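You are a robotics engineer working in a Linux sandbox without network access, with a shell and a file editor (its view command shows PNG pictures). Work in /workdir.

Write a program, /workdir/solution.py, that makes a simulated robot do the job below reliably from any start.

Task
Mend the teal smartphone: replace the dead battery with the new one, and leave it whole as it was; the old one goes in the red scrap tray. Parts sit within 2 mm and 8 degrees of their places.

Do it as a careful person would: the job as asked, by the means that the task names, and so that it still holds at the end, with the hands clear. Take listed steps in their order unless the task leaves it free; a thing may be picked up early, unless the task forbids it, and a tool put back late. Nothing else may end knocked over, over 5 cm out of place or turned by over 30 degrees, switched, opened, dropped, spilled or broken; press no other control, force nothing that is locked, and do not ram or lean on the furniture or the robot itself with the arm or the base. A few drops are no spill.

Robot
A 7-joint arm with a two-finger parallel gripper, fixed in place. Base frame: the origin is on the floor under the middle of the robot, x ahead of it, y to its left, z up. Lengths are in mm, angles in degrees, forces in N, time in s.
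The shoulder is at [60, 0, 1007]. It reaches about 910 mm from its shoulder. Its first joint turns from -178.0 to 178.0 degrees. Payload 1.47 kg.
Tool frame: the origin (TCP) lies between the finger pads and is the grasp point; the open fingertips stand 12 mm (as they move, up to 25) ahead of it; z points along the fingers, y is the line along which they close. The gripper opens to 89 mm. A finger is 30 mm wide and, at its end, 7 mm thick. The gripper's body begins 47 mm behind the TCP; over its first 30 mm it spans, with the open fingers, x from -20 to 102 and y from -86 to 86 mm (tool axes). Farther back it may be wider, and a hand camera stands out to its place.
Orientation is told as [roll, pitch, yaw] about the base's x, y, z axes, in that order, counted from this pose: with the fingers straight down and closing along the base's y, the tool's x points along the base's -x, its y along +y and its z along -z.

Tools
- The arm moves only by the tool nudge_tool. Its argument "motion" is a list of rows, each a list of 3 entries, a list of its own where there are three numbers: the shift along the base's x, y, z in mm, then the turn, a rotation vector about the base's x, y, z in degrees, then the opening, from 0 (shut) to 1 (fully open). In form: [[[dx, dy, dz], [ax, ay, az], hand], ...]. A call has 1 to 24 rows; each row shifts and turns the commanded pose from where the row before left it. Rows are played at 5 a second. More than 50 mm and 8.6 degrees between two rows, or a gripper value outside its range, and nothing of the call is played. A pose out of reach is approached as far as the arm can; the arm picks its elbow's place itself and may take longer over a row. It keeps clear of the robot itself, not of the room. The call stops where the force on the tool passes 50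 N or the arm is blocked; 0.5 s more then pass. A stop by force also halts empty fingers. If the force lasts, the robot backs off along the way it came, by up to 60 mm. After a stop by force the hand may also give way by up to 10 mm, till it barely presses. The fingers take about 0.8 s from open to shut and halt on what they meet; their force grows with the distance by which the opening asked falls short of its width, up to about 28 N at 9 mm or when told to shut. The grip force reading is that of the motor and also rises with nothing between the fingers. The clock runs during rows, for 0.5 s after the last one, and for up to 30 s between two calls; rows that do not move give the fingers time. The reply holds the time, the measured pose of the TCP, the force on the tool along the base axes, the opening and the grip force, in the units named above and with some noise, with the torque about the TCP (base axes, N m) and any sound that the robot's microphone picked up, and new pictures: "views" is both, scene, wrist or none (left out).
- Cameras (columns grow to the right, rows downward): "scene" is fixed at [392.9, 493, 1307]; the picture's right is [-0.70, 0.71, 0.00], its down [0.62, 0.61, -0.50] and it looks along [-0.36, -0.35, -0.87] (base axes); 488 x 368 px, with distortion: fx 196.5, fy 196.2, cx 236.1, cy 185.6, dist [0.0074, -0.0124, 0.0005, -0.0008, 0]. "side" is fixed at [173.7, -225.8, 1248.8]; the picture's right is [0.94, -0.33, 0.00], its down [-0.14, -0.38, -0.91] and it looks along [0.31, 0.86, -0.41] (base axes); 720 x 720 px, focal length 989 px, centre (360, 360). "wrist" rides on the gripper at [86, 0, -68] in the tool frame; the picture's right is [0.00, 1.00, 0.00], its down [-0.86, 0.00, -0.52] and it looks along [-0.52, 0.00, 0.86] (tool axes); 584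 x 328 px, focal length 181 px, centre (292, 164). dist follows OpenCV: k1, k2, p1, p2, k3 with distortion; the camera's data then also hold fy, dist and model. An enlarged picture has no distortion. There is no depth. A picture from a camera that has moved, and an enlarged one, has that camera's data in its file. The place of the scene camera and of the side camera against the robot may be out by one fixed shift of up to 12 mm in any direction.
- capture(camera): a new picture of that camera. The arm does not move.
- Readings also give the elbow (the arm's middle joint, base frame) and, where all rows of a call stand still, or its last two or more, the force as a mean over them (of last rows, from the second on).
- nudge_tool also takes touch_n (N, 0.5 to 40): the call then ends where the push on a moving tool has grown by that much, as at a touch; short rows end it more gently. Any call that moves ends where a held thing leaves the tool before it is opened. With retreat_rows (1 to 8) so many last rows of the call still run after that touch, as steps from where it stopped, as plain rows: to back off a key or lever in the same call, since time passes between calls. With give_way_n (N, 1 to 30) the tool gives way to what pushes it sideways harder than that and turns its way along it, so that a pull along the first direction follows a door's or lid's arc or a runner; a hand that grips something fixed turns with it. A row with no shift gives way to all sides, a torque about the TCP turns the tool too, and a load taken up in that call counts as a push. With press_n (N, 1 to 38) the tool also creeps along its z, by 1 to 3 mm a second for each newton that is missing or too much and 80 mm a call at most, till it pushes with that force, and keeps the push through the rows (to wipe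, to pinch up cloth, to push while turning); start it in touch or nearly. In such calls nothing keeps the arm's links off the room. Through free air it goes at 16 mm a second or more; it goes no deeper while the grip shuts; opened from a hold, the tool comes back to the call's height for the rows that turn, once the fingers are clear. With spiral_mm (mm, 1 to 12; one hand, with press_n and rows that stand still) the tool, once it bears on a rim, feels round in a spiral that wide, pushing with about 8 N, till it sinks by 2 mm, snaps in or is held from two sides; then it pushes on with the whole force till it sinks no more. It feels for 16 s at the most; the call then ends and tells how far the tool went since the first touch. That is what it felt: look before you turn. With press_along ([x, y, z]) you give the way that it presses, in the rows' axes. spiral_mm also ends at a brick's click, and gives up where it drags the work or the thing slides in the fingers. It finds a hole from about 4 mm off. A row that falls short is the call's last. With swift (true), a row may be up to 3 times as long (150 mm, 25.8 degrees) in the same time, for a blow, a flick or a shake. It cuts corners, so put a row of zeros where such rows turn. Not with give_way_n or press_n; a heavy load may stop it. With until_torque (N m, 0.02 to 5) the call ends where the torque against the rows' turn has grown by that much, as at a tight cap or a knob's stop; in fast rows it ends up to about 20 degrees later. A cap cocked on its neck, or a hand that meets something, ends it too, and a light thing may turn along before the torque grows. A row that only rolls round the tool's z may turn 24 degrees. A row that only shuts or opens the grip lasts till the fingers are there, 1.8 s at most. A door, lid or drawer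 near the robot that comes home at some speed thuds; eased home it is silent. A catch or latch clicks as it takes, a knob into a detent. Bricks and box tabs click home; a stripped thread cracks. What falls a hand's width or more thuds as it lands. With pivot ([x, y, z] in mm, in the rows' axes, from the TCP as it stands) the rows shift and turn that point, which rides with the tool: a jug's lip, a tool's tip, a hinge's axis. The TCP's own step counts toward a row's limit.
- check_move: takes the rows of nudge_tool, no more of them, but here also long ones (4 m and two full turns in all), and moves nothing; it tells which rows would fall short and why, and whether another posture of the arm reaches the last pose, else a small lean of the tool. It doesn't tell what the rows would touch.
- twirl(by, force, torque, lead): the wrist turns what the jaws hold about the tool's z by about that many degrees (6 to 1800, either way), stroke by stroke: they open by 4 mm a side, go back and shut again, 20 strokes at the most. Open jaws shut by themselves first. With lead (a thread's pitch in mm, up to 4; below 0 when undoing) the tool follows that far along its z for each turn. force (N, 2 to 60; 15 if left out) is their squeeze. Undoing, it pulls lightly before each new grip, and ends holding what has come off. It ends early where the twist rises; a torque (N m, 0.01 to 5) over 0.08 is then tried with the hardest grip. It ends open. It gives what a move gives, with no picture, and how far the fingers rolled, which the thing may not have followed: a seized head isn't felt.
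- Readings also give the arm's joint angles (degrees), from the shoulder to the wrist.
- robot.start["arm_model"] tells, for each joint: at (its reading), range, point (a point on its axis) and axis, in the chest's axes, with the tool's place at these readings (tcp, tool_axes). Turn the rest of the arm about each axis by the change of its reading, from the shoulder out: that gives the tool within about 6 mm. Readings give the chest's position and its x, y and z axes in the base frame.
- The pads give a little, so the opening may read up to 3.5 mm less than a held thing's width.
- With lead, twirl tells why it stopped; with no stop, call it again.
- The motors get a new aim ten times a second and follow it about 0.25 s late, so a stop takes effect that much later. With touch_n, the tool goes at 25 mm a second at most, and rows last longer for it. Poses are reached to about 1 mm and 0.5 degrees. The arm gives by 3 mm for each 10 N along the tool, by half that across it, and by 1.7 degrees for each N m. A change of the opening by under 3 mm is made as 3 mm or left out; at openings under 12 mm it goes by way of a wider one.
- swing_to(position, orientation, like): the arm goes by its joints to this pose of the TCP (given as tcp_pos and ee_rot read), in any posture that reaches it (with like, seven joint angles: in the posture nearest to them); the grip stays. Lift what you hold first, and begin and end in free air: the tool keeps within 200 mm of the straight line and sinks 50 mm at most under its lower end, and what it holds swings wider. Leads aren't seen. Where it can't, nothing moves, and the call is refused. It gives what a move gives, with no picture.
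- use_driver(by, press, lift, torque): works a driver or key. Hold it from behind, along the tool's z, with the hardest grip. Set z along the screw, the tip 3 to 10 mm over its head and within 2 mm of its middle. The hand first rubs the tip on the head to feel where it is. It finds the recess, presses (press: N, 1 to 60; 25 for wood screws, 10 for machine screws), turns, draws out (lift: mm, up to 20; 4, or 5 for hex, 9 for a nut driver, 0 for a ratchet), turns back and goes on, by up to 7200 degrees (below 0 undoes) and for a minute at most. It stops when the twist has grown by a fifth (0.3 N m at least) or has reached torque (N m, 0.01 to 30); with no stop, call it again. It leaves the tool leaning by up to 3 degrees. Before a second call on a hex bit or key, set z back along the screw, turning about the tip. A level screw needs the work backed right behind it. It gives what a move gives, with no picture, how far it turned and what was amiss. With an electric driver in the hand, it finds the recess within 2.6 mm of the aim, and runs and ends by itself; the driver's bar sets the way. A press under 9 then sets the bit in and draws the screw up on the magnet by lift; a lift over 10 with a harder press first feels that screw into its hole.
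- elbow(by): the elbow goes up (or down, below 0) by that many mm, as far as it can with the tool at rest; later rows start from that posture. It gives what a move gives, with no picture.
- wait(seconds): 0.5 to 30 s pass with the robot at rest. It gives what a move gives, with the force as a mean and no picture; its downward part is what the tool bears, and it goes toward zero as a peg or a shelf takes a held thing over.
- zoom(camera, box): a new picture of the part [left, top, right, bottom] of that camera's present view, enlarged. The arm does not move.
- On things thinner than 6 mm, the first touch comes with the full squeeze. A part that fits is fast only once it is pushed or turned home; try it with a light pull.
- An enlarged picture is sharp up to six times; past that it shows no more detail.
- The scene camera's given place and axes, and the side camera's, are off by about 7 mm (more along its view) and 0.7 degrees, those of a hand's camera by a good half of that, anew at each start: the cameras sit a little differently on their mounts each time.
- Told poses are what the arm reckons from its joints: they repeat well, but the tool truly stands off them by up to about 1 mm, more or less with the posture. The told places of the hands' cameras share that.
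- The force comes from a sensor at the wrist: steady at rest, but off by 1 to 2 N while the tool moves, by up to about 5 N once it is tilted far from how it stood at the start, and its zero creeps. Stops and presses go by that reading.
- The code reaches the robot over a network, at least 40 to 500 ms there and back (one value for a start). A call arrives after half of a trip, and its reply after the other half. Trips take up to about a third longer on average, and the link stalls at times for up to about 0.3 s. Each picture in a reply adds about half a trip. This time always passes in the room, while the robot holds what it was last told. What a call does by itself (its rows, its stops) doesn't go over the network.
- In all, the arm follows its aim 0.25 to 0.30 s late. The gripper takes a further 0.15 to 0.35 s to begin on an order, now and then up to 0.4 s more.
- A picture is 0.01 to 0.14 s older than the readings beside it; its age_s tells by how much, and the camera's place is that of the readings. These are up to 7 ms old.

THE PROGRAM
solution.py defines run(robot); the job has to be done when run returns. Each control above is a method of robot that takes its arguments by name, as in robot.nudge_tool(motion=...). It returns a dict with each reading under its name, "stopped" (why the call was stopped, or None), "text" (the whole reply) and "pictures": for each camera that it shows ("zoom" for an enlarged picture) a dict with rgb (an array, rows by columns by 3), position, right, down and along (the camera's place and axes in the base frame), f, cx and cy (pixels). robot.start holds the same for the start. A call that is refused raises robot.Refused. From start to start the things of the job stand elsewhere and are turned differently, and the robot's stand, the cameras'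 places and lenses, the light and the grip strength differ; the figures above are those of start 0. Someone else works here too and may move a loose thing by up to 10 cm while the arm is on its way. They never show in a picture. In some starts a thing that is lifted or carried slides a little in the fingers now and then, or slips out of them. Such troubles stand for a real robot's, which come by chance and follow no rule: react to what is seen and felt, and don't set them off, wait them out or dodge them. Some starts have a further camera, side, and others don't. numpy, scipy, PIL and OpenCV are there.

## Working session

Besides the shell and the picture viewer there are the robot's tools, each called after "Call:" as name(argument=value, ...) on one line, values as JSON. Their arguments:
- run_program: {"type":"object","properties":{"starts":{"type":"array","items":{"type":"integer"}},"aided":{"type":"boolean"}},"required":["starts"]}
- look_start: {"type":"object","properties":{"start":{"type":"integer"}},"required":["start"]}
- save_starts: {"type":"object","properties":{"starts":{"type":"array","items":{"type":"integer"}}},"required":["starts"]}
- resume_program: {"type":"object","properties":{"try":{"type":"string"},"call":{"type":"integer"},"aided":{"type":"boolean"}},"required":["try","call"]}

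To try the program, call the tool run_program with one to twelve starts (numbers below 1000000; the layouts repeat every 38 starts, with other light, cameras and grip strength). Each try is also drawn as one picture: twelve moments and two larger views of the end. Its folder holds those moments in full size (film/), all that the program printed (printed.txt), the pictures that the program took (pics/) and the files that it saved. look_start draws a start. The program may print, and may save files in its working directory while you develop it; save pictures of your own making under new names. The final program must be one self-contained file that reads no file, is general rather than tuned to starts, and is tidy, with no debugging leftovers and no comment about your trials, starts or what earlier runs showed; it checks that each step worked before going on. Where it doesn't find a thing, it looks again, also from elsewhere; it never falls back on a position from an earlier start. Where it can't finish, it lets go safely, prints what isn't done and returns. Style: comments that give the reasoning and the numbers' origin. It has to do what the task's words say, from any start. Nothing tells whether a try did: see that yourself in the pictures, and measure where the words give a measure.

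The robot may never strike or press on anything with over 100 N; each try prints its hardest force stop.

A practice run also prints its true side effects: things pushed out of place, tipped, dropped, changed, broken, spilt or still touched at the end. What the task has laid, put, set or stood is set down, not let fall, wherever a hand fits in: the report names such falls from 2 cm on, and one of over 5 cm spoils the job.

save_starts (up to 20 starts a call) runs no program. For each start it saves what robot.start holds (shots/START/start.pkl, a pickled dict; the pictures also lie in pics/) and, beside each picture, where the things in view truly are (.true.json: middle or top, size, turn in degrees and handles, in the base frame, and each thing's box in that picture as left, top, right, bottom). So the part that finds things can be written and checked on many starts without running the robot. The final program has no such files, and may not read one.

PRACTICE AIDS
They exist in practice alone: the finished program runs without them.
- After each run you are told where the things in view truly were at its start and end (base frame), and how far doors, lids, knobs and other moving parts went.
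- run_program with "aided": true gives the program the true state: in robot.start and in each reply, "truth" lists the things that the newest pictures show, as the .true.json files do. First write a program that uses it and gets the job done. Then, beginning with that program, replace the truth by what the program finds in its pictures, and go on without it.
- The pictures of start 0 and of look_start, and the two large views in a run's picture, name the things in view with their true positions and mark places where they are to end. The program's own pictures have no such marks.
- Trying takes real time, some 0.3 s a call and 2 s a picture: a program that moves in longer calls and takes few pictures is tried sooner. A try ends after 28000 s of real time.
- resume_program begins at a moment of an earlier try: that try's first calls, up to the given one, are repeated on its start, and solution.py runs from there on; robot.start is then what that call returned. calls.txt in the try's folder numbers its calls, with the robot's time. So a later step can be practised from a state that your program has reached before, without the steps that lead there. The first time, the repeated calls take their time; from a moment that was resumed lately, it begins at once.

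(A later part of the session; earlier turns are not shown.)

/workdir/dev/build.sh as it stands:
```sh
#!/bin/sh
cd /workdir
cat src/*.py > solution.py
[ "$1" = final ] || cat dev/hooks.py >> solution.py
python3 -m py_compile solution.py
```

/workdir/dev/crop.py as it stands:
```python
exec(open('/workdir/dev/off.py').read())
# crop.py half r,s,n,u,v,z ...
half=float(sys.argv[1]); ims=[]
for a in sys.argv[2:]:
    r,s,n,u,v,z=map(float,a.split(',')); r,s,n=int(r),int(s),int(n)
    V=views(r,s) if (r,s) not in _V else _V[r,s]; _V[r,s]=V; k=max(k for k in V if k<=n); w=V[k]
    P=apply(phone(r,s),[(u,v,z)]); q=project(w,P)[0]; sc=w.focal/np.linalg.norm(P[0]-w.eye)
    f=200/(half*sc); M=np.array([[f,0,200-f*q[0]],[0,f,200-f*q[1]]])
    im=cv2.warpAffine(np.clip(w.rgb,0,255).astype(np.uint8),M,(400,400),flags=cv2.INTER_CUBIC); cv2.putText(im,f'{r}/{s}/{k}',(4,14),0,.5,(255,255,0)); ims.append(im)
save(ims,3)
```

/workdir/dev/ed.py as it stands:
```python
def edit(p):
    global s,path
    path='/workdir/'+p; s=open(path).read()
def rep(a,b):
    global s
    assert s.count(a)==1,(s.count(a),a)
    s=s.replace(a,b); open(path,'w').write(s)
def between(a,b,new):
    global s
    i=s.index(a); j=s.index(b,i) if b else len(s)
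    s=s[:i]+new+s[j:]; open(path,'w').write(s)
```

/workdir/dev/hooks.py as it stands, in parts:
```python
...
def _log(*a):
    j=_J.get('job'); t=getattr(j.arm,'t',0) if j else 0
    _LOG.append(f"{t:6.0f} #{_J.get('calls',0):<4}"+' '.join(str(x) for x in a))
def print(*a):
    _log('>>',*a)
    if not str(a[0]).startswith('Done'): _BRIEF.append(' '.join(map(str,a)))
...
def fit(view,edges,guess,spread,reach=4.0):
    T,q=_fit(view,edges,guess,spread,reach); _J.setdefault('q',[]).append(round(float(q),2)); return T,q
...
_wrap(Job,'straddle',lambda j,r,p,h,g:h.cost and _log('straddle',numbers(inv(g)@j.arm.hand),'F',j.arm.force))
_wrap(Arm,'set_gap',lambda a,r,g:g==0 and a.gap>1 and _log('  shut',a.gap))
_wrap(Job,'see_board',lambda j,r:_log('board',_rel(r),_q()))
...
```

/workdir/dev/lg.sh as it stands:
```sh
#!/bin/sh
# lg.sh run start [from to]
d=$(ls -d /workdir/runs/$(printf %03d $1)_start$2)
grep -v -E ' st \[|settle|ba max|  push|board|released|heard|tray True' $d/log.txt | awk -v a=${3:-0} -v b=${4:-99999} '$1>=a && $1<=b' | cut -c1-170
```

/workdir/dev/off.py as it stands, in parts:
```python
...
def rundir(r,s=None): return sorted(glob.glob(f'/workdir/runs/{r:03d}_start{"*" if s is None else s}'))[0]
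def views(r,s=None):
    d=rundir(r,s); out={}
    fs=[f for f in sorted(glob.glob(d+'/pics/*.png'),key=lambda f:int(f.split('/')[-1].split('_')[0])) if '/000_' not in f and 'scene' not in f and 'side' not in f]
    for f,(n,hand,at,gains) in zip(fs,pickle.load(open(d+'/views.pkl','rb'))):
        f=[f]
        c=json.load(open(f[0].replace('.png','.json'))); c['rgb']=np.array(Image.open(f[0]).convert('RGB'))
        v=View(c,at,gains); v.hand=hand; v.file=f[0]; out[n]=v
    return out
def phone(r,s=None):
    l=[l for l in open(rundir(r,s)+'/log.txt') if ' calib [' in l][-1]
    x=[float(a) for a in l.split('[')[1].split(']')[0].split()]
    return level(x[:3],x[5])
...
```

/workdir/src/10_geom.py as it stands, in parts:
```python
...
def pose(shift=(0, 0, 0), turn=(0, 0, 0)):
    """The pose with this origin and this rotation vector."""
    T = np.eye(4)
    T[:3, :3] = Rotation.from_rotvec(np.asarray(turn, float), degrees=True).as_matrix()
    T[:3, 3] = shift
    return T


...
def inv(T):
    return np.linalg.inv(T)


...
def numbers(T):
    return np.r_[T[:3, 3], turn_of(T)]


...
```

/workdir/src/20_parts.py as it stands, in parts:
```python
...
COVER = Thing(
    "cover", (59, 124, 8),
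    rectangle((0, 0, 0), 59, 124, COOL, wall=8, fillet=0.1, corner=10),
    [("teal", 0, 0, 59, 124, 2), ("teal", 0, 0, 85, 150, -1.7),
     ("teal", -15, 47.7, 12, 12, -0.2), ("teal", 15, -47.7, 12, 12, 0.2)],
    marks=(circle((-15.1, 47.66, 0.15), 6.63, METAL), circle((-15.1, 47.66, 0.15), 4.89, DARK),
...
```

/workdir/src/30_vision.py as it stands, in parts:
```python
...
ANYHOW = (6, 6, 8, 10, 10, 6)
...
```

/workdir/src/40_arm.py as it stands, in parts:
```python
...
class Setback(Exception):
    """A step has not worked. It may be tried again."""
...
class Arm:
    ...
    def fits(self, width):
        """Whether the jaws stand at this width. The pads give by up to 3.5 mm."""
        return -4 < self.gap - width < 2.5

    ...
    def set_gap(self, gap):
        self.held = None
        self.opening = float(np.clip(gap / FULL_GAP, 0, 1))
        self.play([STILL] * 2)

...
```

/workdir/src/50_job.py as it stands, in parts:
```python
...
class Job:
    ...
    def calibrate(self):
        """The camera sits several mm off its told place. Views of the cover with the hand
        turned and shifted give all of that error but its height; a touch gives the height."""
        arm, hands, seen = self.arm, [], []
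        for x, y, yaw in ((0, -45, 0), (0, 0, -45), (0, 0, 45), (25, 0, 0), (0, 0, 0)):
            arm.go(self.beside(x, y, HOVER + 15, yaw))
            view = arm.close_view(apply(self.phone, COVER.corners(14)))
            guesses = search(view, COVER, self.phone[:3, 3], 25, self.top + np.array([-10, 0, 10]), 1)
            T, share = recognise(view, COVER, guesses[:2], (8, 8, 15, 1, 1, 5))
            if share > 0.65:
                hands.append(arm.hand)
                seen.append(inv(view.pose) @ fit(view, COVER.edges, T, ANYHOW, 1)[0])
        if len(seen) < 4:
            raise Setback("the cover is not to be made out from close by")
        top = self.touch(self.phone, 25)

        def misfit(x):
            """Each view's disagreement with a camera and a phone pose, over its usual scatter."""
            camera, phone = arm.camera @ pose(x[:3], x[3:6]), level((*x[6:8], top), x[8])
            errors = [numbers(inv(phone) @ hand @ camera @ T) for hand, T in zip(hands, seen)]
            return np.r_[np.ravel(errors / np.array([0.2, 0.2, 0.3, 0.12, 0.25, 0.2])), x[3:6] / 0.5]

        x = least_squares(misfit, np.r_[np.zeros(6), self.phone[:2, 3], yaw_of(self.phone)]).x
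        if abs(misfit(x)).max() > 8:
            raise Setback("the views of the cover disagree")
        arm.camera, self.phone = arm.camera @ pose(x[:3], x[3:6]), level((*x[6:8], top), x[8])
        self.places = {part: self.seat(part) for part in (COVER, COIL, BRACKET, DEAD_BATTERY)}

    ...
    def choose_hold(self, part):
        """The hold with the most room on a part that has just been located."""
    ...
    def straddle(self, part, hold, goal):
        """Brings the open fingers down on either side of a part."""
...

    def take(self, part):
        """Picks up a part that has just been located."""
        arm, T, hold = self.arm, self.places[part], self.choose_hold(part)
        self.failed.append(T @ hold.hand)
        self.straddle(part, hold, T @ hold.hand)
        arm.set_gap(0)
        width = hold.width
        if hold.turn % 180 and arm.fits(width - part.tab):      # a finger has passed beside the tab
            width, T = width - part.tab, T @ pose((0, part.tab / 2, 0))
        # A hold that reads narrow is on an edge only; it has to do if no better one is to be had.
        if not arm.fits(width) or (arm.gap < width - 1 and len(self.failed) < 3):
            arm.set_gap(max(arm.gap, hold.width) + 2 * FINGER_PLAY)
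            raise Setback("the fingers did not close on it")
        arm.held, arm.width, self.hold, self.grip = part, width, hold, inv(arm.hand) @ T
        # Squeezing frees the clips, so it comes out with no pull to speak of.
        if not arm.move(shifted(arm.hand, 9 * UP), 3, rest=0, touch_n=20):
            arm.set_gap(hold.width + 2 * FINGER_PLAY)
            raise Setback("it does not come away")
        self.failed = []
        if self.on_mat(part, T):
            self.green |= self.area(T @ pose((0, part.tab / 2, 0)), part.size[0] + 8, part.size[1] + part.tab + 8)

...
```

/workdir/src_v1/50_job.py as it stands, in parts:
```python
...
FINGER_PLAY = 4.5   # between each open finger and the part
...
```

```bash
cd /workdir && sh dev/lg.sh 37 40 | awk '/DROP connector/{f=1} f' | grep -v 'none at' | cut -c1-190 | head -80; grep -E 'ba max|calib|touch' runs/037_start57/log.txt | head -6; sh dev/lg.sh 37 47 | awk '/slipped/{n++} n>=2' | cut -c1-160 | head -16
```

```text
   165 #124 DROP connector bracket out [-20.  12.  10.   0.  -0. -89.]
   170 #127 >> Setback (take out the connector bracket): it slipped out of the fingers
   218 #152 sight connector bracket [-21.3  13.1  -1.9   0.   -0.   89.2] q0.76 m0.63  n 347 T[-20, 12, -2] y-90 t16
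   234 #158 measure connector bracket [-21.7  13.6  -1.9   0.    0.  -91.4] q0.47 n 2 T[-20, 12, -2] y-90 t16
   249 #171   shut 36.0
   250 #172 picked connector bracket [ 0.15 -0.29 -1.97  0.2  -0.25 -0.02] 36.0
   250 #172 spot for connector bracket [-80.  -40.  -34.5  -0.   -0.  -90. ]
   253 #175 grip connector bracket [ 0.15 -0.29 -1.97  0.2  -0.25 -0.02] (0.37, 0.55, 31, 0.0) 36.0
   269 #185 measure connector bracket [-79.6 -39.9 -34.5  -0.    0.  -88.8] q0.82 n 2 T[-79, -40, -37] y-89 t0
   269 #185 >> Done: take out the connector bracket
   282 #195 measure dead battery [  0.1 -12.9  -3.6  -0.    0.   -0.1] q0.75 n 2 T[1, -7, -6] y0 t0
   297 #208   shut 41.9
   298 #209 picked dead battery [ 0.33  0.09 -0.18 -0.04 -0.2  -0.05] 41.9
   304 #214 grip dead battery [-0.11 -0.57 -0.53 -0.04 -0.16 -0.13] [0.84] 41.9
   317 #223 measure dead battery [-162.1   58.4  -30.4    0.     0.   -90.1] q0.71 n 2 T[-155, 57, -33] y-90 t0
   317 #223 >> Done: put the dead battery in the scrap tray
   345 #235 sight new battery [-139.1  -90.6  -22.1   -0.1    0.    33.2] q0.92 m0.92  n 384 T[-142, -86, -25] y33 t0
   356 #237 measure new battery [-138.9  -90.7  -22.    -0.2    0.    33.4] q0.93 n 2 T[-142, -86, -25] y33 t0
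   377 #255   shut 41.9
   378 #256 picked new battery [ 0.13 -0.14  0.08 -0.06 -0.05  0.17] 41.9
   383 #261 grip new battery [-0.12  0.71  0.49 -0.19 -0.05  0.05] [0.82] 41.9
   411 #285 measure new battery [ -0.5 -12.5  -3.6  -0.   -0.   -0. ] q0.72 n 2 T[1, -7, -6] y0 t0
   421 #292 touch 0.18 F [-0.16 -0.22  0.49]
   421 #292 >> Done: fit the new battery
   434 #302 measure connector bracket [-79.4 -40.1 -34.5  -0.    0.  -88.8] q0.82 n 2 T[-79, -40, -37] y-89 t0
   454 #320   shut 36.0
   456 #321 picked connector bracket [ 0.2  -0.23 -0.19  0.2   0.   -0.16] 36.0
   459 #323 DROP connector bracket in [-21.   9.  10.   0.   0. -90.]
   464 #326 >> Setback (refit the connector bracket): it slipped out of the fingers
   499 #344 sight connector bracket [ -7.5 -29.2 -15.2  -0.    0.   -0.1] q0.59 m0.51  n 278 T[-20, 9, -2] y-92 t5
   519 #353 sight connector bracket [-21.    9.5   0.7  -0.7   3.7  87.8] q0.78 m0.59  n 198 T[-20, 9, -2] y-92 t5
   532 #359 measure connector bracket [-21.    9.5   0.7  -3.8  -0.7 -92.5] q0.95 n 2 T[-20, 9, -2] y-92 t5
   543 #368 STOP stopped in row 2: the force on the tool passed its limit at 50 N (the readings are from after the stop); the commanded pose is now the measured one
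   545 #369 >> Setback (refit the connector bracket): the fingers did not close on it
   562 #381 measure connector bracket [-19.5   9.    0.7  -3.7  -0.4 -84.7] q0.97 n 2 T[-19, 9, -2] y-84 t5
   562 #382 HOLD connector bracket turn 270 [0. 0.] cost 4.0 slope 3
   585 #398 straddle [-0.8  -0.11  0.26  0.12  0.14 -0.09] F [0.  0.  0.3]
   587 #399   shut 4.3
   589 #400 >> Setback (refit the connector bracket): the fingers did not close on it
   607 #411 measure connector bracket [-17.6  12.2   0.4  -3.7  -0.4 -85.2] q0.42 n 2 T[-18, 9, 3] y-86 t90
   628 #420 sight connector bracket [ -7.4 -28.9 -15.6  -0.    0.   -0.3] q0.59 m0.51  n 283 T[-18, 9, 3] y-86 t90
   648 #430 sight connector bracket [  5.8 -27.7   1.1   0.   -0.   -0.1] q0.49 m0.47  n 211 T[-18, 9, 3] y-86 t90
   750 #472 sight connector bracket [ 6.2 48.6  7.  -0.  -0.  -0.4] q0.46 m0.45  n 229 T[-18, 9, 3] y-86 t90
   794 #490 sight connector bracket [ -7.7 -29.  -15.5  -0.    0.   -0.1] q0.57 m0.50  n 280 T[-18, 9, 3] y-86 t90
   844 #510 sight connector bracket [-260.5   29.6   20.4   34.5   37.9   84. ] q0.60 m0.50  n 145 T[-18, 9, 3] y-86 t90
   889 #527 sight connector bracket [ 12.9 -60.9 -31.3  13.4  46.3  10.5] q0.30 m0.33  n 145 T[-18, 9, 3] y-86 t90
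   905 #533 measure connector bracket [-260.5   29.6   20.4  -38.    34.6  -85.2] q0.00 n 2 T[-18, 9, 3] y-86 t90
   919 #544 >> Setback (refit the connector bracket): the fingers did not close on it
   937 #556 measure connector bracket [-260.5   29.6   20.4  -38.    34.6  -85.2] q0.00 n 2 T[-18, 9, 3] y-86 t90
  1038 #596 sight connector bracket [ -4.6 -31.7   6.9 -17.7   1.6   0.2] q0.67 m0.51  n 282 T[-18, 9, 3] y-86 t90
  1061 #605 sight connector bracket [ 13.5  48.1   0.9  -7.7 -42.6   3.7] q0.46 m0.40  n 171 T[-18, 9, 3] y-86 t90
  1108 #623 sight connector bracket [ -7.3 -29.  -15.1  -0.    0.   -0.2] q0.56 m0.50  n 283 T[-18, 9, 3] y-86 t90
  1132 #633 sight connector bracket [-260.9   24.9   20.9   38.7   34.4   85. ] q0.58 m0.49  n 145 T[-18, 9, 3] y-86 t90
  1158 #644 sight connector bracket [ -4.5 -31.2   6.1 -17.5   2.6   0.2] q0.63 m0.49  n 217 T[-18, 9, 3] y-86 t90
  1229 #672 sight connector bracket [ 12.9 -60.3 -32.6  14.8  45.9  10.1] q0.33 m0.34  n 147 T[-18, 9, 3] y-86 t90
  1242 #678 measure connector bracket [ -5.2 -31.7   6.9 -17.7   1.5  -0.4] q0.53 n 2 T[-18, 9, 3] y-86 t90
  1252 #685 >> Setback (refit the connector bracket): the fingers did not close on it
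  1266 #697 measure connector bracket [ -5.2 -31.4   6.8 -17.7   1.5  -0.5] q0.53 n 2 T[-12, 11, -2] y-83 t5
  1279 #703 sight connector bracket [ -7.3 -28.7 -13.7  -0.    0.   -0.2] q0.53 m0.52  n 207 T[-12, 11, -2] y-83 t5
  1304 #714 sight connector bracket [-13.2  11.7   0.3  -4.1   4.2  96.5] q0.93 m0.64  n 213 T[-12, 11, -2] y-83 t5
  1319 #720 measure connector bracket [-13.3  12.9   0.2  -4.   -3.9 -83.2] q0.97 n 2 T[-12, 11, -2] y-83 t5
  1319 #721 HOLD connector bracket turn 0 [12.  0.] cost 4.5 slope 5
  1334 #731 >> Setback (refit the connector bracket): the fingers do not get down beside it
  1352 #743 measure connector bracket [-13.   12.3   0.3  -4.   -3.9 -83.3] q0.79 n 2 T[-12, 11, -2] y-83 t5
  1352 #744 HOLD connector bracket turn 90 [22.  0.] cost 4.5 slope 5
  1371 #756 straddle [ 0.54 -0.26  0.46  0.04 -0.39  0.12] F [ 0.7 -0.4  0.4]
  1372 #757   shut 17.1
  1374 #758 >> Setback (refit the connector bracket): the fingers did not close on it
  1389 #770 measure connector bracket [-12.9  11.6   0.4  -4.   -3.9 -83.8] q0.84 n 2 T[-12, 11, -2] y-84 t5
  1389 #771 HOLD connector bracket turn 90 [-14.  60.] cost 5.0 slope 55
  1407 #780 straddle [ 0.    0.46  0.23  0.54 -0.07  0.09] F [-0.5 -0.1 -0.7]
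  1408 #781   shut 12.1
  1410 #782 picked connector bracket [ 0.24 -0.05 -0.65 -0.12 -0.54  0.02] 12.1
  1410 #782 spot for connector bracket [ -40.  -136.   -34.5   -0.    -0.   -90. ]
  1431 #793 measure connector bracket [ -40.4 -138.   -34.5   -0.     0.   -90.7] q0.97 n 2 T[-40, -137, -37] y-90 t0
  1446 #805   shut 36.0
  1448 #806 picked connector bracket [-0.11 -0.14 -0.58 -0.   -0.17 -0.03] 36.0
  1454 #811 grip connector bracket [-0.12  0.05 -0.44 -0.27 -0.15  0.03] [0.82] 36.0
  1487 #836 measure connector bracket [-0.2 26.5 -1.8 -0.   0.   0.7] q0.87 n 2 T[1, 26, -4] y1 t0
  1497 #843 touch -0.53 F [ 0.2  -0.29  0.72]
    32 #21  touch 5.7 F [-0.17  0.01  0.39]
    32 #21  ba max 8.9 rms 2.79 
    32 #21  >> Setback (calibrate the hand camera): the views of the cover disagree
    55 #36  touch 5.7 F [0.29 0.05 0.33]
    55 #36  ba max 5.7 rms 2.47 
    55 #36  calib [282.66 509.16 779.44   0.     0.    45.4 ] cam [ 0.59  3.93 -4.01  0.2   0.9  -0.14] (0.98, 0.99, 90, 0.81)
   458 #284 >> Setback (refit the connector bracket): it slipped out of the fingers
   487 #300 sight connector bracket [-85.4 -49.9 -34.   -0.    0.   88.2] q1.00 m1.00 DOWN n 218 T[-87, -48, -37] y-89 t180
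   496 #303 measure connector bracket [-85.4 -49.9 -34.5   0.   -0.  -91.8] q1.00 n 2 T[-87, -48, -37] y-89 t180
   509 #310 >> Setback (refit the connector bracket): the fingers did not close on it
   529 #322 measure connector bracket [-85.4 -49.9 -34.5   0.   -0.  -91.8] q0.00 n 2 T[-66, 22, -37] y-92 t180
   556 #334 sight connector bracket none at [-85. -50. -34.] n 112 T[-66, 22, -37] y-92 t180
   581 #343 sight connector bracket [-65.2  22.1 -35.2  -0.    0.   88.1] q0.92 m0.92 DOWN n 216 T[-66, 22, -37] y-92 t180
   590 #346 measure connector bracket [-65.1  22.4 -34.5   0.   -0.  -92. ] q1.00 n 2 T[-66, 22, -37] y-92 t180
   609 #359   shut 36.0
   610 #360 picked connector bracket [ 0.12  0.51 -0.17  0.3  -0.    0.  ] 36.0
   610 #360 spot for connector bracket [ -84.   -36.   -34.5   -0.    -0.  -105. ]
   614 #363 grip connector bracket [ 0.13  1.57 -0.45  0.6  -0.01 -0.05] (0.55, 0.58, 31, 0.0) 36.0
   637 #375 measure connector bracket [ -84.5  -35.5  -34.5    0.    -0.  -105.1] q0.87 n 2 T[-85, -35, -37] y-105 t180
   637 #376 HOLD connector bracket turn 90 [-28.  60.] cost -4.0 slope 60
   659 #386 straddle [-0.1  -1.46 -0.15 -0.    0.28  0.03] F [0.5 0.5 0.3]
   661 #387   shut 12.1
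```

```bash
cd /workdir && grep -h 'ba max' runs/0{26,27,28,31,32,33,34,35,36,37}_start*/log.txt | awk '{print $5"/"$7}' | sort -n | tr '\n' ' '; echo; grep -l -E 'ba max ([5-9]|1[0-9])' runs/0{26,27,28,31,32,33,34,35,36,37}_start*/log.txt | tr '\n' ' '; echo; sed -n 362,372p runs/037_start40/calls.txt | cut -c1-200; awk '$1>=362 && $1<=370' runs/037_start40/joints.txt | cut -c1-130; grep -E '#36[0-9] ' runs/037_start40/log.txt | cut -c1-150
```

```text
1.5/0.61 1.6/0.83 1.7/0.78 1.8/0.71 1.8/0.73 1.8/0.84 1.8/0.98 1.9/0.7 1.9/1.0 2.0/0.73 2.0/0.76 2.0/0.94 2.1/0.71 2.1/0.81 2.1/0.82 2.1/0.88 2.1/0.94 2.2/0.82 2.2/0.82 2.2/0.84 2.2/0.9 2.3/0.82 2.3/0.92 2.3/1.03 2.4/0.83 2.4/0.91 2.4/0.96 2.4/1.08 2.5/0.88 2.5/0.9 2.5/0.94 2.5/0.97 2.5/1.0 2.5/1.24 2.7/1.1 2.7/1.14 2.8/0.89 2.8/0.97 2.8/1.22 2.8/1.23 2.9/0.83 2.9/0.99 2.9/1.04 2.9/1.09 3.1/1.19 3.2/0.98 3.2/1.08 3.3/1.1 3.4/1.22 3.5/1.52 3.6/1.09 3.6/1.15 3.7/1.41 3.7/1.59 3.8/1.49 3.9/1.28 4.5/1.5 4.6/1.52 4.9/1.53 4.9/2.04 5.1/1.59 5.5/1.98 5.7/1.53 5.7/1.75 5.7/2.47 6.0/1.83 6.5/1.85 6.9/2.34 7.1/1.82 8.9/2.79 
runs/026_start12/log.txt runs/026_start3/log.txt runs/031_start3/log.txt runs/032_start5/log.txt runs/033_start5/log.txt runs/034_start3/log.txt runs/036_start52/log.txt runs/037_start40/log.txt runs/037_start57/log.txt 
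362 535.7 s nudge_tool
363 537.2 s nudge_tool
364 538.7 s nudge_tool
365 539.6 s nudge_tool
366 540.5 s nudge_tool
367 541.4 s nudge_tool
368 542.9 s nudge_tool
369 544.6 s nudge_tool
370 545.7 s nudge_tool
371 547.4 s nudge_tool
372 549.3 s nudge_tool
362 nudge_tool [295.2, 540.5, 828.6] [3.3, 28.2, -136.0] [107.8, 28.8, -39.3, 122.5, 2.6, 11.5, 30.1] [38.1, 178.1, 1243.9]
363 nudge_tool [294.8, 539.4, 810.7] [3.3, 28.2, -135.9] [106.1, 30.9, -37.3, 122.8, 3.5, 9.1, 30.0] [38.9, 188.1, 1237.0]
364 nudge_tool [294.4, 538.5, 804.3] [3.3, 28.1, -135.5] [105.2, 31.4, -36.2, 123.1, 3.7, 8.0, 29.5] [40.9, 189.9, 1234.9]
365 nudge_tool [295.6, 539.6, 804.8] [3.2, 28.2, -135.5] [104.9, 31.5, -36.0, 122.8, 3.7, 8.1, 29.4] [41.0, 191.1, 1235.1]
366 nudge_tool [295.4, 538.3, 804.8] [2.8, 27.8, -136.2] [104.5, 31.2, -35.7, 122.9, 4.0, 8.4, 29.5] [42.0, 189.8, 1235.2]
367 nudge_tool [294.7, 538.1, 804.7] [3.3, 28.1, -135.9] [105.6, 31.5, -36.6, 123.0, 3.7, 8.3, 30.0] [39.1, 191.0, 1235.0]
368 nudge_tool [297.0, 537.9, 807.0] [3.5, 28.3, -136.0] [105.9, 31.5, -37.2, 122.9, 3.5, 8.6, 30.2] [38.9, 189.8, 1235.1]
369 nudge_tool [295.9, 537.9, 806.7] [3.5, 28.3, -135.9] [105.9, 31.4, -37.1, 123.1, 3.5, 8.4, 30.2] [38.9, 189.8, 1235.1]
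370 nudge_tool [296.1, 537.6, 828.3] [3.4, 28.3, -135.9] [108.0, 28.6, -39.6, 123.1, 2.1, 11.2, 30.4] [38.0, 176.9, 1244.9]
   537 #363   settle [-0.24 -0.17 -0.24  0.1  -0.09 -0.07] F [ 0.1  0.4 -0.2]
   541 #367   settle [ 0.35 -0.84  0.53  0.   -0.09 -0.06] F [-0.1  0.6 -0.4]
   543 #368 STOP stopped in row 2: the force on the tool passed its limit at 50 N (the readings are from after the stop); the commanded pose is now th
   545 #369 >> Setback (refit the connector bracket): the fingers did not close on it
```

```bash
cd /workdir && python3 dev/crop.py 40 37,40,353,-20,9,0 37,40,359,-20,9,0 37,40,381,-20,9,0 37,40,411,-20,9,0 37,40,418,-20,9,0 37,40,420,-20,9,0
```

```text
(no output)
```

View /workdir/pics/a.png

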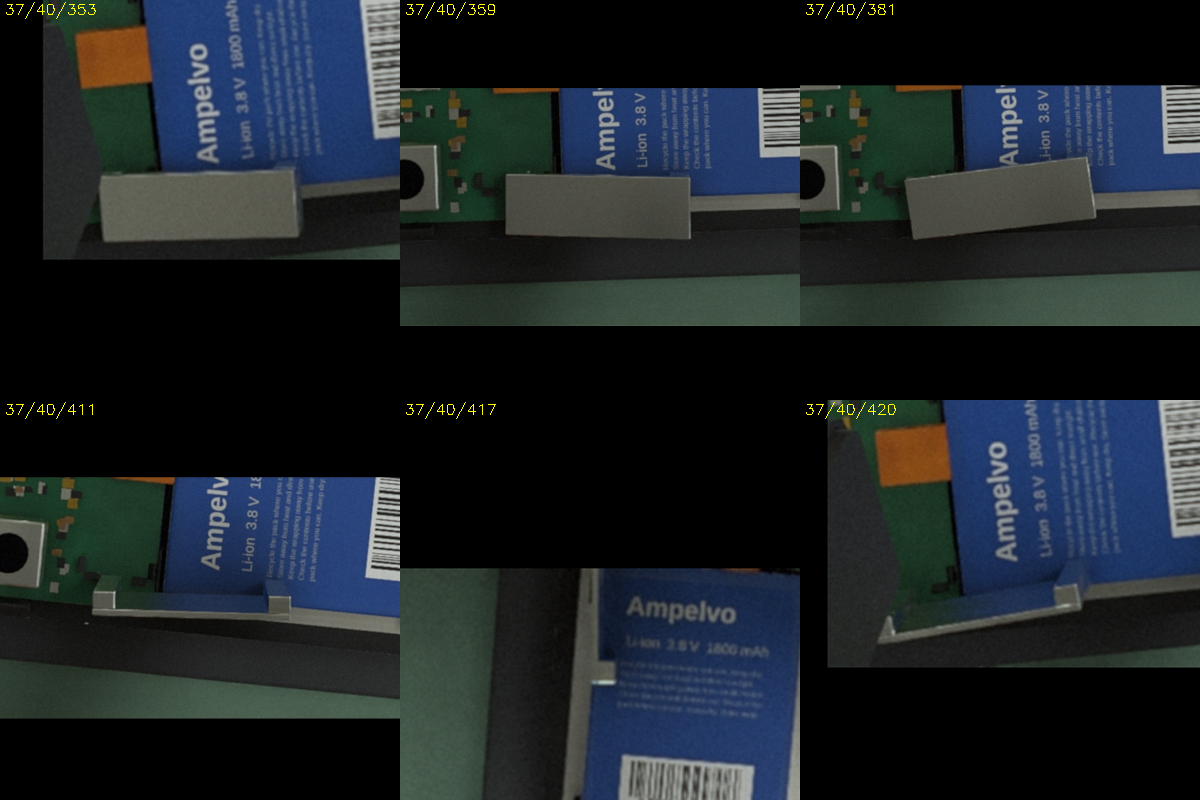

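```bash
cd /workdir && cat > /tmp/a.py <<'E'
exec(open('/workdir/dev/off.py').read())
for r,s in ((37,57),(37,40),(34,3),(33,5),(36,52),(37,53)):
    V=views(r,s); ph=phone(r,s); L=open(rundir(r,s)+'/log.txt').read().split('\n')
    n=[int(l.split('#')[1].split()[0]) for l in L if ' calib [' in l][-1]
    ks=[k for k in V if k<n and V[k].focal>250][-5:]
    cam=inv(V[max(V)].hand)@V[max(V)].pose
    print(r,s)
    for k in ks:
        v=V[k]; v.pose=v.hand@cam; v.eye=v.pose[:3,3]
        T,q=fit(v,COVER.edges,ph,ANYHOW,3); T,q=fit(v,COVER.edges,T,ANYHOW,1)
        print('  ',k,numbers(inv(ph)@T),round(q,2),round(v.focal))
E
python3 /tmp/a.py
```

```text
37 57
   23 [ 0.11 -0.03 -0.26  0.69  0.01  0.16] 0.85 303
   25 [-0.32  0.19 -0.83 -0.54 -1.11  0.43] 0.93 336
   27 [-0.35 -0.09  0.98 -0.69  0.81 -0.66] 0.88 335
   29 [ 0.31  0.02  0.72 -0.28  0.84 -0.1 ] 0.79 377
   31 [ 0.27 -0.09 -0.59  0.19 -0.62  0.15] 0.81 376
37 40
   15 [ 0.04  0.1  -0.21  0.61  0.17 -0.14] 0.95 301
   17 [ 0.09 -0.22 -0.29 -0.44  0.03  0.12] 1.0 337
   19 [ 0.22 -0.08 -0.74  0.2  -0.13  0.15] 0.86 338
   21 [-0.2   0.13  1.27 -0.39  1.42 -0.08] 0.86 375
   23 [-0.14  0.13  0.04  0.06  0.92 -0.06] 0.85 378
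34 3
   9 [ 0.04 -0.07  0.02  0.28  0.36 -0.07] 0.93 301
   11 [-0.04 -0.01  0.02 -0.68  0.03  0.24] 1.0 337
   13 [-0.02 -0.03  0.02 -0.47 -0.03 -0.27] 0.99 335
   15 [ 0.03  0.08  0.2   0.4  -0.01  0.08] 0.88 373
   17 [ 0.02  0.03 -0.25  0.18  0.43  0.03] 0.9 378
33 5
   8 [0.19 0.12 0.21 0.82 0.35 0.02] 0.98 298
   10 [-0.07 -0.04 -0.54 -0.29 -0.35  0.44] 0.98 338
   12 [-0.02 -0.08  0.07 -0.35  0.42 -0.41] 0.98 338
   14 [-0.09  0.15  0.51 -0.14  0.78 -0.03] 0.94 380
   16 [ 0.02 -0.11 -0.21 -0.35 -0.87  0.04] 0.94 380
36 52
   16 [ 0.07  0.19 -0.2   0.61  0.47  0.04] 0.88 300
   18 [-0.07 -0.03 -0.09 -0.33 -0.52  0.32] 1.0 338
   20 [-0.03 -0.06 -0.45 -0.27  0.17 -0.28] 0.99 339
   22 [ 0.07  0.08  0.71 -0.42  0.55 -0.14] 0.98 383
   24 [-0.08 -0.18  0.02  0.17 -0.48  0.05] 0.94 378
37 53
   9 [ 0.15 -0.23  0.17  0.25  0.98 -0.01] 0.95 303
   11 [-0.05 -0.15  0.04 -0.42 -0.42  0.33] 0.98 335
   13 [ 0.07 -0.15 -0.8  -0.25 -0.52 -0.26] 0.89 333
   15 [ 0.02  0.26  0.43  0.    0.13 -0.08] 0.91 378
   17 [-0.17  0.28  0.18  0.25  0.36  0.04] 0.9 374
```

```bash
cd /workdir && cat > /tmp/e.py <<'E'
exec(open('/workdir/dev/ed.py').read())
edit('src/50_job.py')
rep("        if abs(misfit(x)).max() > 8:\n","        if abs(misfit(x)).max() > 15:       # 3 mm or 3 degrees: a fit has taken the wrong edges\n")
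between('''    def take(self, part):''','''        # Squeezing frees the clips''','''    def pinch(self, part, hold):
        """Closes the fingers on a part and returns the width that they hold. They stop short
        of it first: a finger caught behind a rib would pull on it with twice the grip force."""
        arm, before = self.arm, self.arm.force
        arm.set_gap(hold.width + 1)
        if np.linalg.norm(arm.force - before) < 12:
            arm.set_gap(0)
            # Taken lengthwise, a battery may have a finger on its tab or beside it.
            for width in (hold.width, hold.width - part.tab * (hold.turn % 180 > 0)):
                # A hold that reads narrow is on an edge only; it has to do if no better one is had.
                if arm.fits(width) and (arm.gap > width - 1 or len(self.failed) > 2):
                    return width
        arm.set_gap(max(arm.gap, hold.width) + 2 * FINGER_PLAY)
        raise Setback("the fingers do not close on it")

    def take(self, part):
        """Picks up a part that has just been located."""
        arm, T, hold = self.arm, self.places[part], self.choose_hold(part)
        self.failed.append(T @ hold.hand)
        self.straddle(part, hold, T @ hold.hand)
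        width = self.pinch(part, hold)
        T = T @ pose((0, (hold.width - width) / 2, 0))      # the jaws have centred it
        arm.held, arm.width, self.hold, self.grip = part, width, hold, inv(arm.hand) @ T
''')
edit('dev/hooks.py')
rep("lambda a,r,g:g==0 and a.gap>1 and _log('  shut',a.gap))","lambda a,r,g:sys._getframe(2).f_code.co_name=='pinch' and _log('  shut',g,a.gap,a.force))")
E
python3 /tmp/e.py && sh dev/build.sh && echo ok
```

```text
ok
```

Call:
run_program(starts=[76,77,79,83,86,87,89,92,93,95], aided=true)

```text
start 76: the program ran to its end; ended at 528 s after 401 calls; force stops 0; side effects: none; picture: runs/038_start76/film.png
truly, at the start (base frame, mm): new battery middle [343.0, 417.0, 754.0], turned 56.0 degrees; smartphone cover middle [424.0, 580.0, 775.0], turned 45.0 degrees; red scrap tray top [272.0, 513.0, 744.0], turned 45.0 degrees; battery rest middle [348.0, 414.0, 746.0], turned 56.0 degrees; scrap tray middle [272.0, 513.0, 752.0], turned 45.0 degrees
truly, at the end (base frame, mm): new battery middle [428.0, 576.0, 773.0], turned 45.0 degrees; smartphone cover middle [424.0, 580.0, 775.0], turned 45.0 degrees; dead battery middle [277.0, 519.0, 746.0], turned -45.0 degrees; red scrap tray top [272.0, 513.0, 744.0], turned 45.0 degrees; scrap tray middle [272.0, 513.0, 752.0], turned 45.0 degrees; battery rest middle [348.0, 414.0, 746.0], turned 56.0 degrees; smartphone leaflet middle [247.0, 794.0, 873.0], turned 46.0 degrees; polishing cloth middle [652.0, 831.0, 758.0], its own corners [[708.0, 819.0, 741.0], [695.0, 898.0, 751.0], [525.0, 826.0, 741.0], [667.0, 770.0, 741.0]], 24% lying open
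truly, parts that move: door lever turns from 0 (shut) to 40 (open) degrees: -0 at the start, -0 to -0 on the way, -0 at the end
 cpu 39

start 77: the program ran to its end; ended at 600 s after 396 calls; force stops 0; side effects: none; picture: runs/038_start77/film.png
truly, at the start (base frame, mm): new battery middle [348.0, 428.0, 754.0], turned 60.0 degrees; smartphone cover middle [353.0, 580.0, 775.0], turned 45.0 degrees; red scrap tray top [228.0, 550.0, 744.0], turned -42.0 degrees; door lever middle [-271.0, 538.0, 1021.0], turned to -0.0 degrees (shut 0.0, open 40.0); scrap tray middle [228.0, 550.0, 752.0], turned -42.0 degrees
truly, at the end (base frame, mm): new battery middle [358.0, 576.0, 773.0], turned 45.0 degrees; smartphone cover middle [353.0, 580.0, 775.0], turned 45.0 degrees; dead battery middle [232.0, 555.0, 746.0], turned -42.0 degrees; red scrap tray top [228.0, 550.0, 744.0], turned -42.0 degrees; scrap tray middle [228.0, 550.0, 752.0], turned -42.0 degrees; battery rest middle [354.0, 425.0, 746.0], turned 60.0 degrees; smartphone leaflet middle [228.0, 833.0, 873.0], turned 49.0 degrees; polishing cloth middle [582.0, 831.0, 758.0], its own corners [[637.0, 819.0, 741.0], [625.0, 898.0, 751.0], [454.0, 826.0, 741.0], [596.0, 770.0, 741.0]], 24% lying open
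truly, parts that move: door lever turns from 0 (shut) to 40 (open) degrees: -0 at the start, -0 to -0 on the way, -0 at the end
 cpu 41

start 79: the program ran to its end; ended at 501 s after 397 calls; force stops 0; side effects: none; picture: runs/038_start79/film.png
truly, at the start (base frame, mm): new battery middle [334.0, 414.0, 754.0], turned 34.0 degrees; smartphone cover middle [424.0, 580.0, 775.0], turned 45.0 degrees; red scrap tray top [272.0, 513.0, 744.0], turned 45.0 degrees; scrap tray middle [272.0, 513.0, 752.0], turned 45.0 degrees; battery rest middle [337.0, 408.0, 746.0], turned 34.0 degrees; smartphone leaflet middle [286.0, 830.0, 873.0], turned 43.0 degrees
truly, at the end (base frame, mm): new battery middle [428.0, 576.0, 773.0], turned 45.0 degrees; smartphone cover middle [424.0, 580.0, 775.0], turned 45.0 degrees; dead battery middle [273.0, 513.0, 746.0], turned -45.0 degrees; red scrap tray top [272.0, 513.0, 744.0], turned 45.0 degrees; scrap tray middle [272.0, 513.0, 752.0], turned 45.0 degrees; battery rest middle [337.0, 408.0, 746.0], turned 34.0 degrees; smartphone leaflet middle [286.0, 830.0, 873.0], turned 43.0 degrees; polishing cloth middle [652.0, 831.0, 758.0], its own corners [[708.0, 819.0, 741.0], [695.0, 898.0, 751.0], [525.0, 826.0, 741.0], [667.0, 770.0, 741.0]], 24% lying open
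 cpu 32

start 83: the program ran to its end; ended at 582 s after 387 calls; force stops 0; side effects: none; picture: runs/038_start83/film.png
truly, at the start (base frame, mm): new battery middle [382.0, 293.0, 754.0], turned 46.0 degrees; smartphone cover middle [460.0, 474.0, 775.0], turned 45.0 degrees; red scrap tray top [308.0, 407.0, 744.0], turned 45.0 degrees; scrap tray middle [308.0, 407.0, 752.0], turned 45.0 degrees; smartphone leaflet middle [242.0, 629.0, 873.0], turned 49.0 degrees; battery rest middle [387.0, 289.0, 746.0], turned 46.0 degrees; door lever middle [-165.0, 432.0, 1021.0], turned to -0.0 degrees (shut 0.0, open 40.0)
truly, at the end (base frame, mm): new battery middle [463.0, 470.0, 773.0], turned 45.0 degrees; smartphone cover middle [460.0, 474.0, 775.0], turned 45.0 degrees; dead battery middle [309.0, 408.0, 746.0], turned -45.0 degrees; red scrap tray top [308.0, 407.0, 744.0], turned 45.0 degrees; scrap tray middle [308.0, 407.0, 752.0], turned 45.0 degrees; battery rest middle [387.0, 289.0, 746.0], turned 46.0 degrees; smartphone leaflet middle [242.0, 629.0, 873.0], turned 49.0 degrees; polishing cloth middle [688.0, 725.0, 758.0], its own corners [[743.0, 713.0, 741.0], [731.0, 792.0, 751.0], [561.0, 720.0, 741.0], [702.0, 664.0, 741.0]], 24% lying open
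truly, parts that move: door lever turns from 0 (shut) to 40 (open) degrees: -0 at the start, -0 to -0 on the way, -0 at the end
 cpu 32

start 86: the program ran to its end; ended at 642 s after 422 calls; force stops 0; side effects: none; picture: runs/038_start86/film.png
truly, at the start (base frame, mm): new battery middle [349.0, 447.0, 754.0], turned 34.0 degrees; smartphone cover middle [389.0, 615.0, 775.0], turned 45.0 degrees; red scrap tray top [261.0, 566.0, 744.0], turned -150.0 degrees; battery rest middle [353.0, 441.0, 746.0], turned 34.0 degrees
truly, at the end (base frame, mm): new battery middle [393.0, 612.0, 773.0], turned 45.0 degrees; smartphone cover middle [389.0, 615.0, 775.0], turned 45.0 degrees; dead battery middle [268.0, 570.0, 746.0], turned -60.0 degrees; red scrap tray top [261.0, 566.0, 744.0], turned -150.0 degrees; scrap tray middle [261.0, 566.0, 752.0], turned -150.0 degrees; battery rest middle [353.0, 441.0, 746.0], turned 34.0 degrees; smartphone leaflet middle [170.0, 776.0, 873.0], turned 45.0 degrees; polishing cloth middle [617.0, 866.0, 758.0], its own corners [[673.0, 854.0, 741.0], [660.0, 933.0, 751.0], [490.0, 861.0, 741.0], [632.0, 805.0, 741.0]], 24% lying open
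it slipped out of the fingers cpu 55

start 87: the program ran to its end; ended at 692 s after 461 calls; force stops 0; side effects: none; picture: runs/038_start87/film.png
truly, at the start (base frame, mm): new battery middle [335.0, 300.0, 754.0], turned 45.0 degrees; smartphone cover middle [353.0, 438.0, 775.0], turned 45.0 degrees; red scrap tray top [201.0, 371.0, 744.0], turned 45.0 degrees; battery rest middle [339.0, 295.0, 746.0], turned 45.0 degrees; scrap tray middle [201.0, 371.0, 752.0], turned 45.0 degrees
truly, at the end (base frame, mm): new battery middle [357.0, 435.0, 773.0], turned 45.0 degrees; smartphone cover middle [353.0, 438.0, 775.0], turned 45.0 degrees; dead battery middle [202.0, 370.0, 746.0], turned -45.0 degrees; red scrap tray top [201.0, 371.0, 744.0], turned 45.0 degrees; battery rest middle [338.0, 294.0, 746.0], turned 47.0 degrees; scrap tray middle [201.0, 371.0, 752.0], turned 45.0 degrees; smartphone leaflet middle [152.0, 578.0, 873.0], turned 49.0 degrees; polishing cloth middle [582.0, 689.0, 758.0], its own corners [[637.0, 677.0, 741.0], [625.0, 756.0, 751.0], [454.0, 685.0, 741.0], [596.0, 628.0, 741.0]], 24% lying open
it slipped out of the fingers cpu 54

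start 89: the program ran to its end; ended at 547 s after 420 calls; force stops 0; side effects: none; picture: runs/038_start89/film.png
truly, at the start (base frame, mm): new battery middle [319.0, 409.0, 754.0], turned 18.0 degrees; smartphone cover middle [353.0, 580.0, 775.0], turned 45.0 degrees; red scrap tray top [229.0, 506.0, 744.0], turned 122.0 degrees; door lever middle [-271.0, 538.0, 1021.0], turned to -0.0 degrees (shut 0.0, open 40.0); door middle [-475.0, 334.0, 999.0], turned to 0.0 degrees (shut 0.0, open 100.0); scrap tray middle [229.0, 506.0, 752.0], turned 122.0 degrees; smartphone leaflet middle [157.0, 757.0, 873.0], turned 46.0 degrees
truly, at the end (base frame, mm): new battery middle [357.0, 576.0, 773.0], turned 45.0 degrees; smartphone cover middle [353.0, 580.0, 775.0], turned 45.0 degrees; dead battery middle [233.0, 509.0, 746.0], turned -58.0 degrees; red scrap tray top [229.0, 506.0, 744.0], turned 122.0 degrees; scrap tray middle [229.0, 506.0, 752.0], turned 122.0 degrees; battery rest middle [321.0, 402.0, 746.0], turned 18.0 degrees; smartphone leaflet middle [157.0, 757.0, 873.0], turned 46.0 degrees; polishing cloth middle [582.0, 831.0, 758.0], its own corners [[637.0, 819.0, 741.0], [625.0, 898.0, 751.0], [454.0, 826.0, 741.0], [596.0, 770.0, 741.0]], 24% lying open
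truly, parts that move: door lever turns from 0 (shut) to 40 (open) degrees: -0 at the start, -0 to -0 on the way, -0 at the end; door turns from 0 (shut) to 100 (open) degrees: 0 at the start, 0 to 0 on the way, 0 at the end
 cpu 34

start 92: the program ran to its end; ended at 620 s after 402 calls; force stops 0; side effects: none; picture: runs/038_start92/film.png
truly, at the start (base frame, mm): new battery middle [294.0, 369.0, 754.0], turned 46.0 degrees; smartphone cover middle [353.0, 580.0, 775.0], turned 45.0 degrees; red scrap tray top [227.0, 517.0, 744.0], turned 31.0 degrees; scrap tray middle [227.0, 517.0, 752.0], turned 31.0 degrees; battery rest middle [299.0, 365.0, 746.0], turned 46.0 degrees; smartphone leaflet middle [150.0, 744.0, 873.0], turned 45.0 degrees; door lever middle [-271.0, 538.0, 1021.0], turned to -0.0 degrees (shut 0.0, open 40.0)
truly, at the end (base frame, mm): new battery middle [358.0, 576.0, 773.0], turned 45.0 degrees; smartphone cover middle [353.0, 580.0, 775.0], turned 45.0 degrees; dead battery middle [234.0, 521.0, 746.0], turned -59.0 degrees; red scrap tray top [227.0, 517.0, 744.0], turned 31.0 degrees; scrap tray middle [227.0, 517.0, 752.0], turned 31.0 degrees; smartphone leaflet middle [150.0, 744.0, 873.0], turned 45.0 degrees; battery rest middle [299.0, 365.0, 746.0], turned 46.0 degrees; polishing cloth middle [582.0, 831.0, 758.0], its own corners [[637.0, 819.0, 741.0], [625.0, 898.0, 751.0], [454.0, 826.0, 741.0], [596.0, 770.0, 741.0]], 24% lying open
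truly, parts that move: door lever turns from 0 (shut) to 40 (open) degrees: -0 at the start, -0 to -0 on the way, -0 at the end
 cpu 38

start 93: the program ran to its end; ended at 619 s after 460 calls; force stops 0; side effects: none; picture: runs/038_start93/film.png
truly, at the start (base frame, mm): new battery middle [303.0, 425.0, 754.0], turned 32.0 degrees; smartphone cover middle [283.0, 580.0, 775.0], turned 45.0 degrees; red scrap tray top [131.0, 513.0, 744.0], turned 45.0 degrees; battery rest middle [307.0, 420.0, 746.0], turned 32.0 degrees
truly, at the end (base frame, mm): new battery middle [287.0, 576.0, 773.0], turned 45.0 degrees; smartphone cover middle [283.0, 580.0, 775.0], turned 45.0 degrees; dead battery middle [132.0, 513.0, 746.0], turned -45.0 degrees; red scrap tray top [131.0, 513.0, 744.0], turned 45.0 degrees; battery rest middle [307.0, 420.0, 746.0], turned 32.0 degrees; scrap tray middle [131.0, 513.0, 752.0], turned 45.0 degrees; smartphone leaflet middle [89.0, 710.0, 873.0], turned 44.0 degrees; polishing cloth middle [511.0, 830.0, 758.0], its own corners [[567.0, 819.0, 741.0], [554.0, 898.0, 751.0], [384.0, 826.0, 741.0], [526.0, 770.0, 741.0]], 24% lying open
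the fingers do not close on it cpu 49

start 95: the program ran to its end; ended at 522 s after 412 calls; force stops 0; side effects: none; picture: runs/038_start95/film.png
truly, at the start (base frame, mm): new battery middle [212.0, 306.0, 754.0], turned 66.0 degrees; smartphone cover middle [283.0, 509.0, 775.0], turned 45.0 degrees; red scrap tray top [131.0, 442.0, 744.0], turned 45.0 degrees; battery rest middle [218.0, 304.0, 746.0], turned 66.0 degrees; scrap tray middle [131.0, 442.0, 752.0], turned 45.0 degrees
truly, at the end (base frame, mm): new battery middle [287.0, 505.0, 773.0], turned 45.0 degrees; smartphone cover middle [283.0, 509.0, 775.0], turned 45.0 degrees; dead battery middle [132.0, 442.0, 746.0], turned -45.0 degrees; red scrap tray top [131.0, 442.0, 744.0], turned 45.0 degrees; scrap tray middle [131.0, 442.0, 752.0], turned 45.0 degrees; smartphone leaflet middle [152.0, 738.0, 873.0], turned 45.0 degrees; battery rest middle [218.0, 304.0, 746.0], turned 66.0 degrees; polishing cloth middle [511.0, 760.0, 758.0], its own corners [[567.0, 748.0, 741.0], [554.0, 827.0, 751.0], [384.0, 755.0, 741.0], [526.0, 699.0, 741.0]], 24% lying open
 cpu 29
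```

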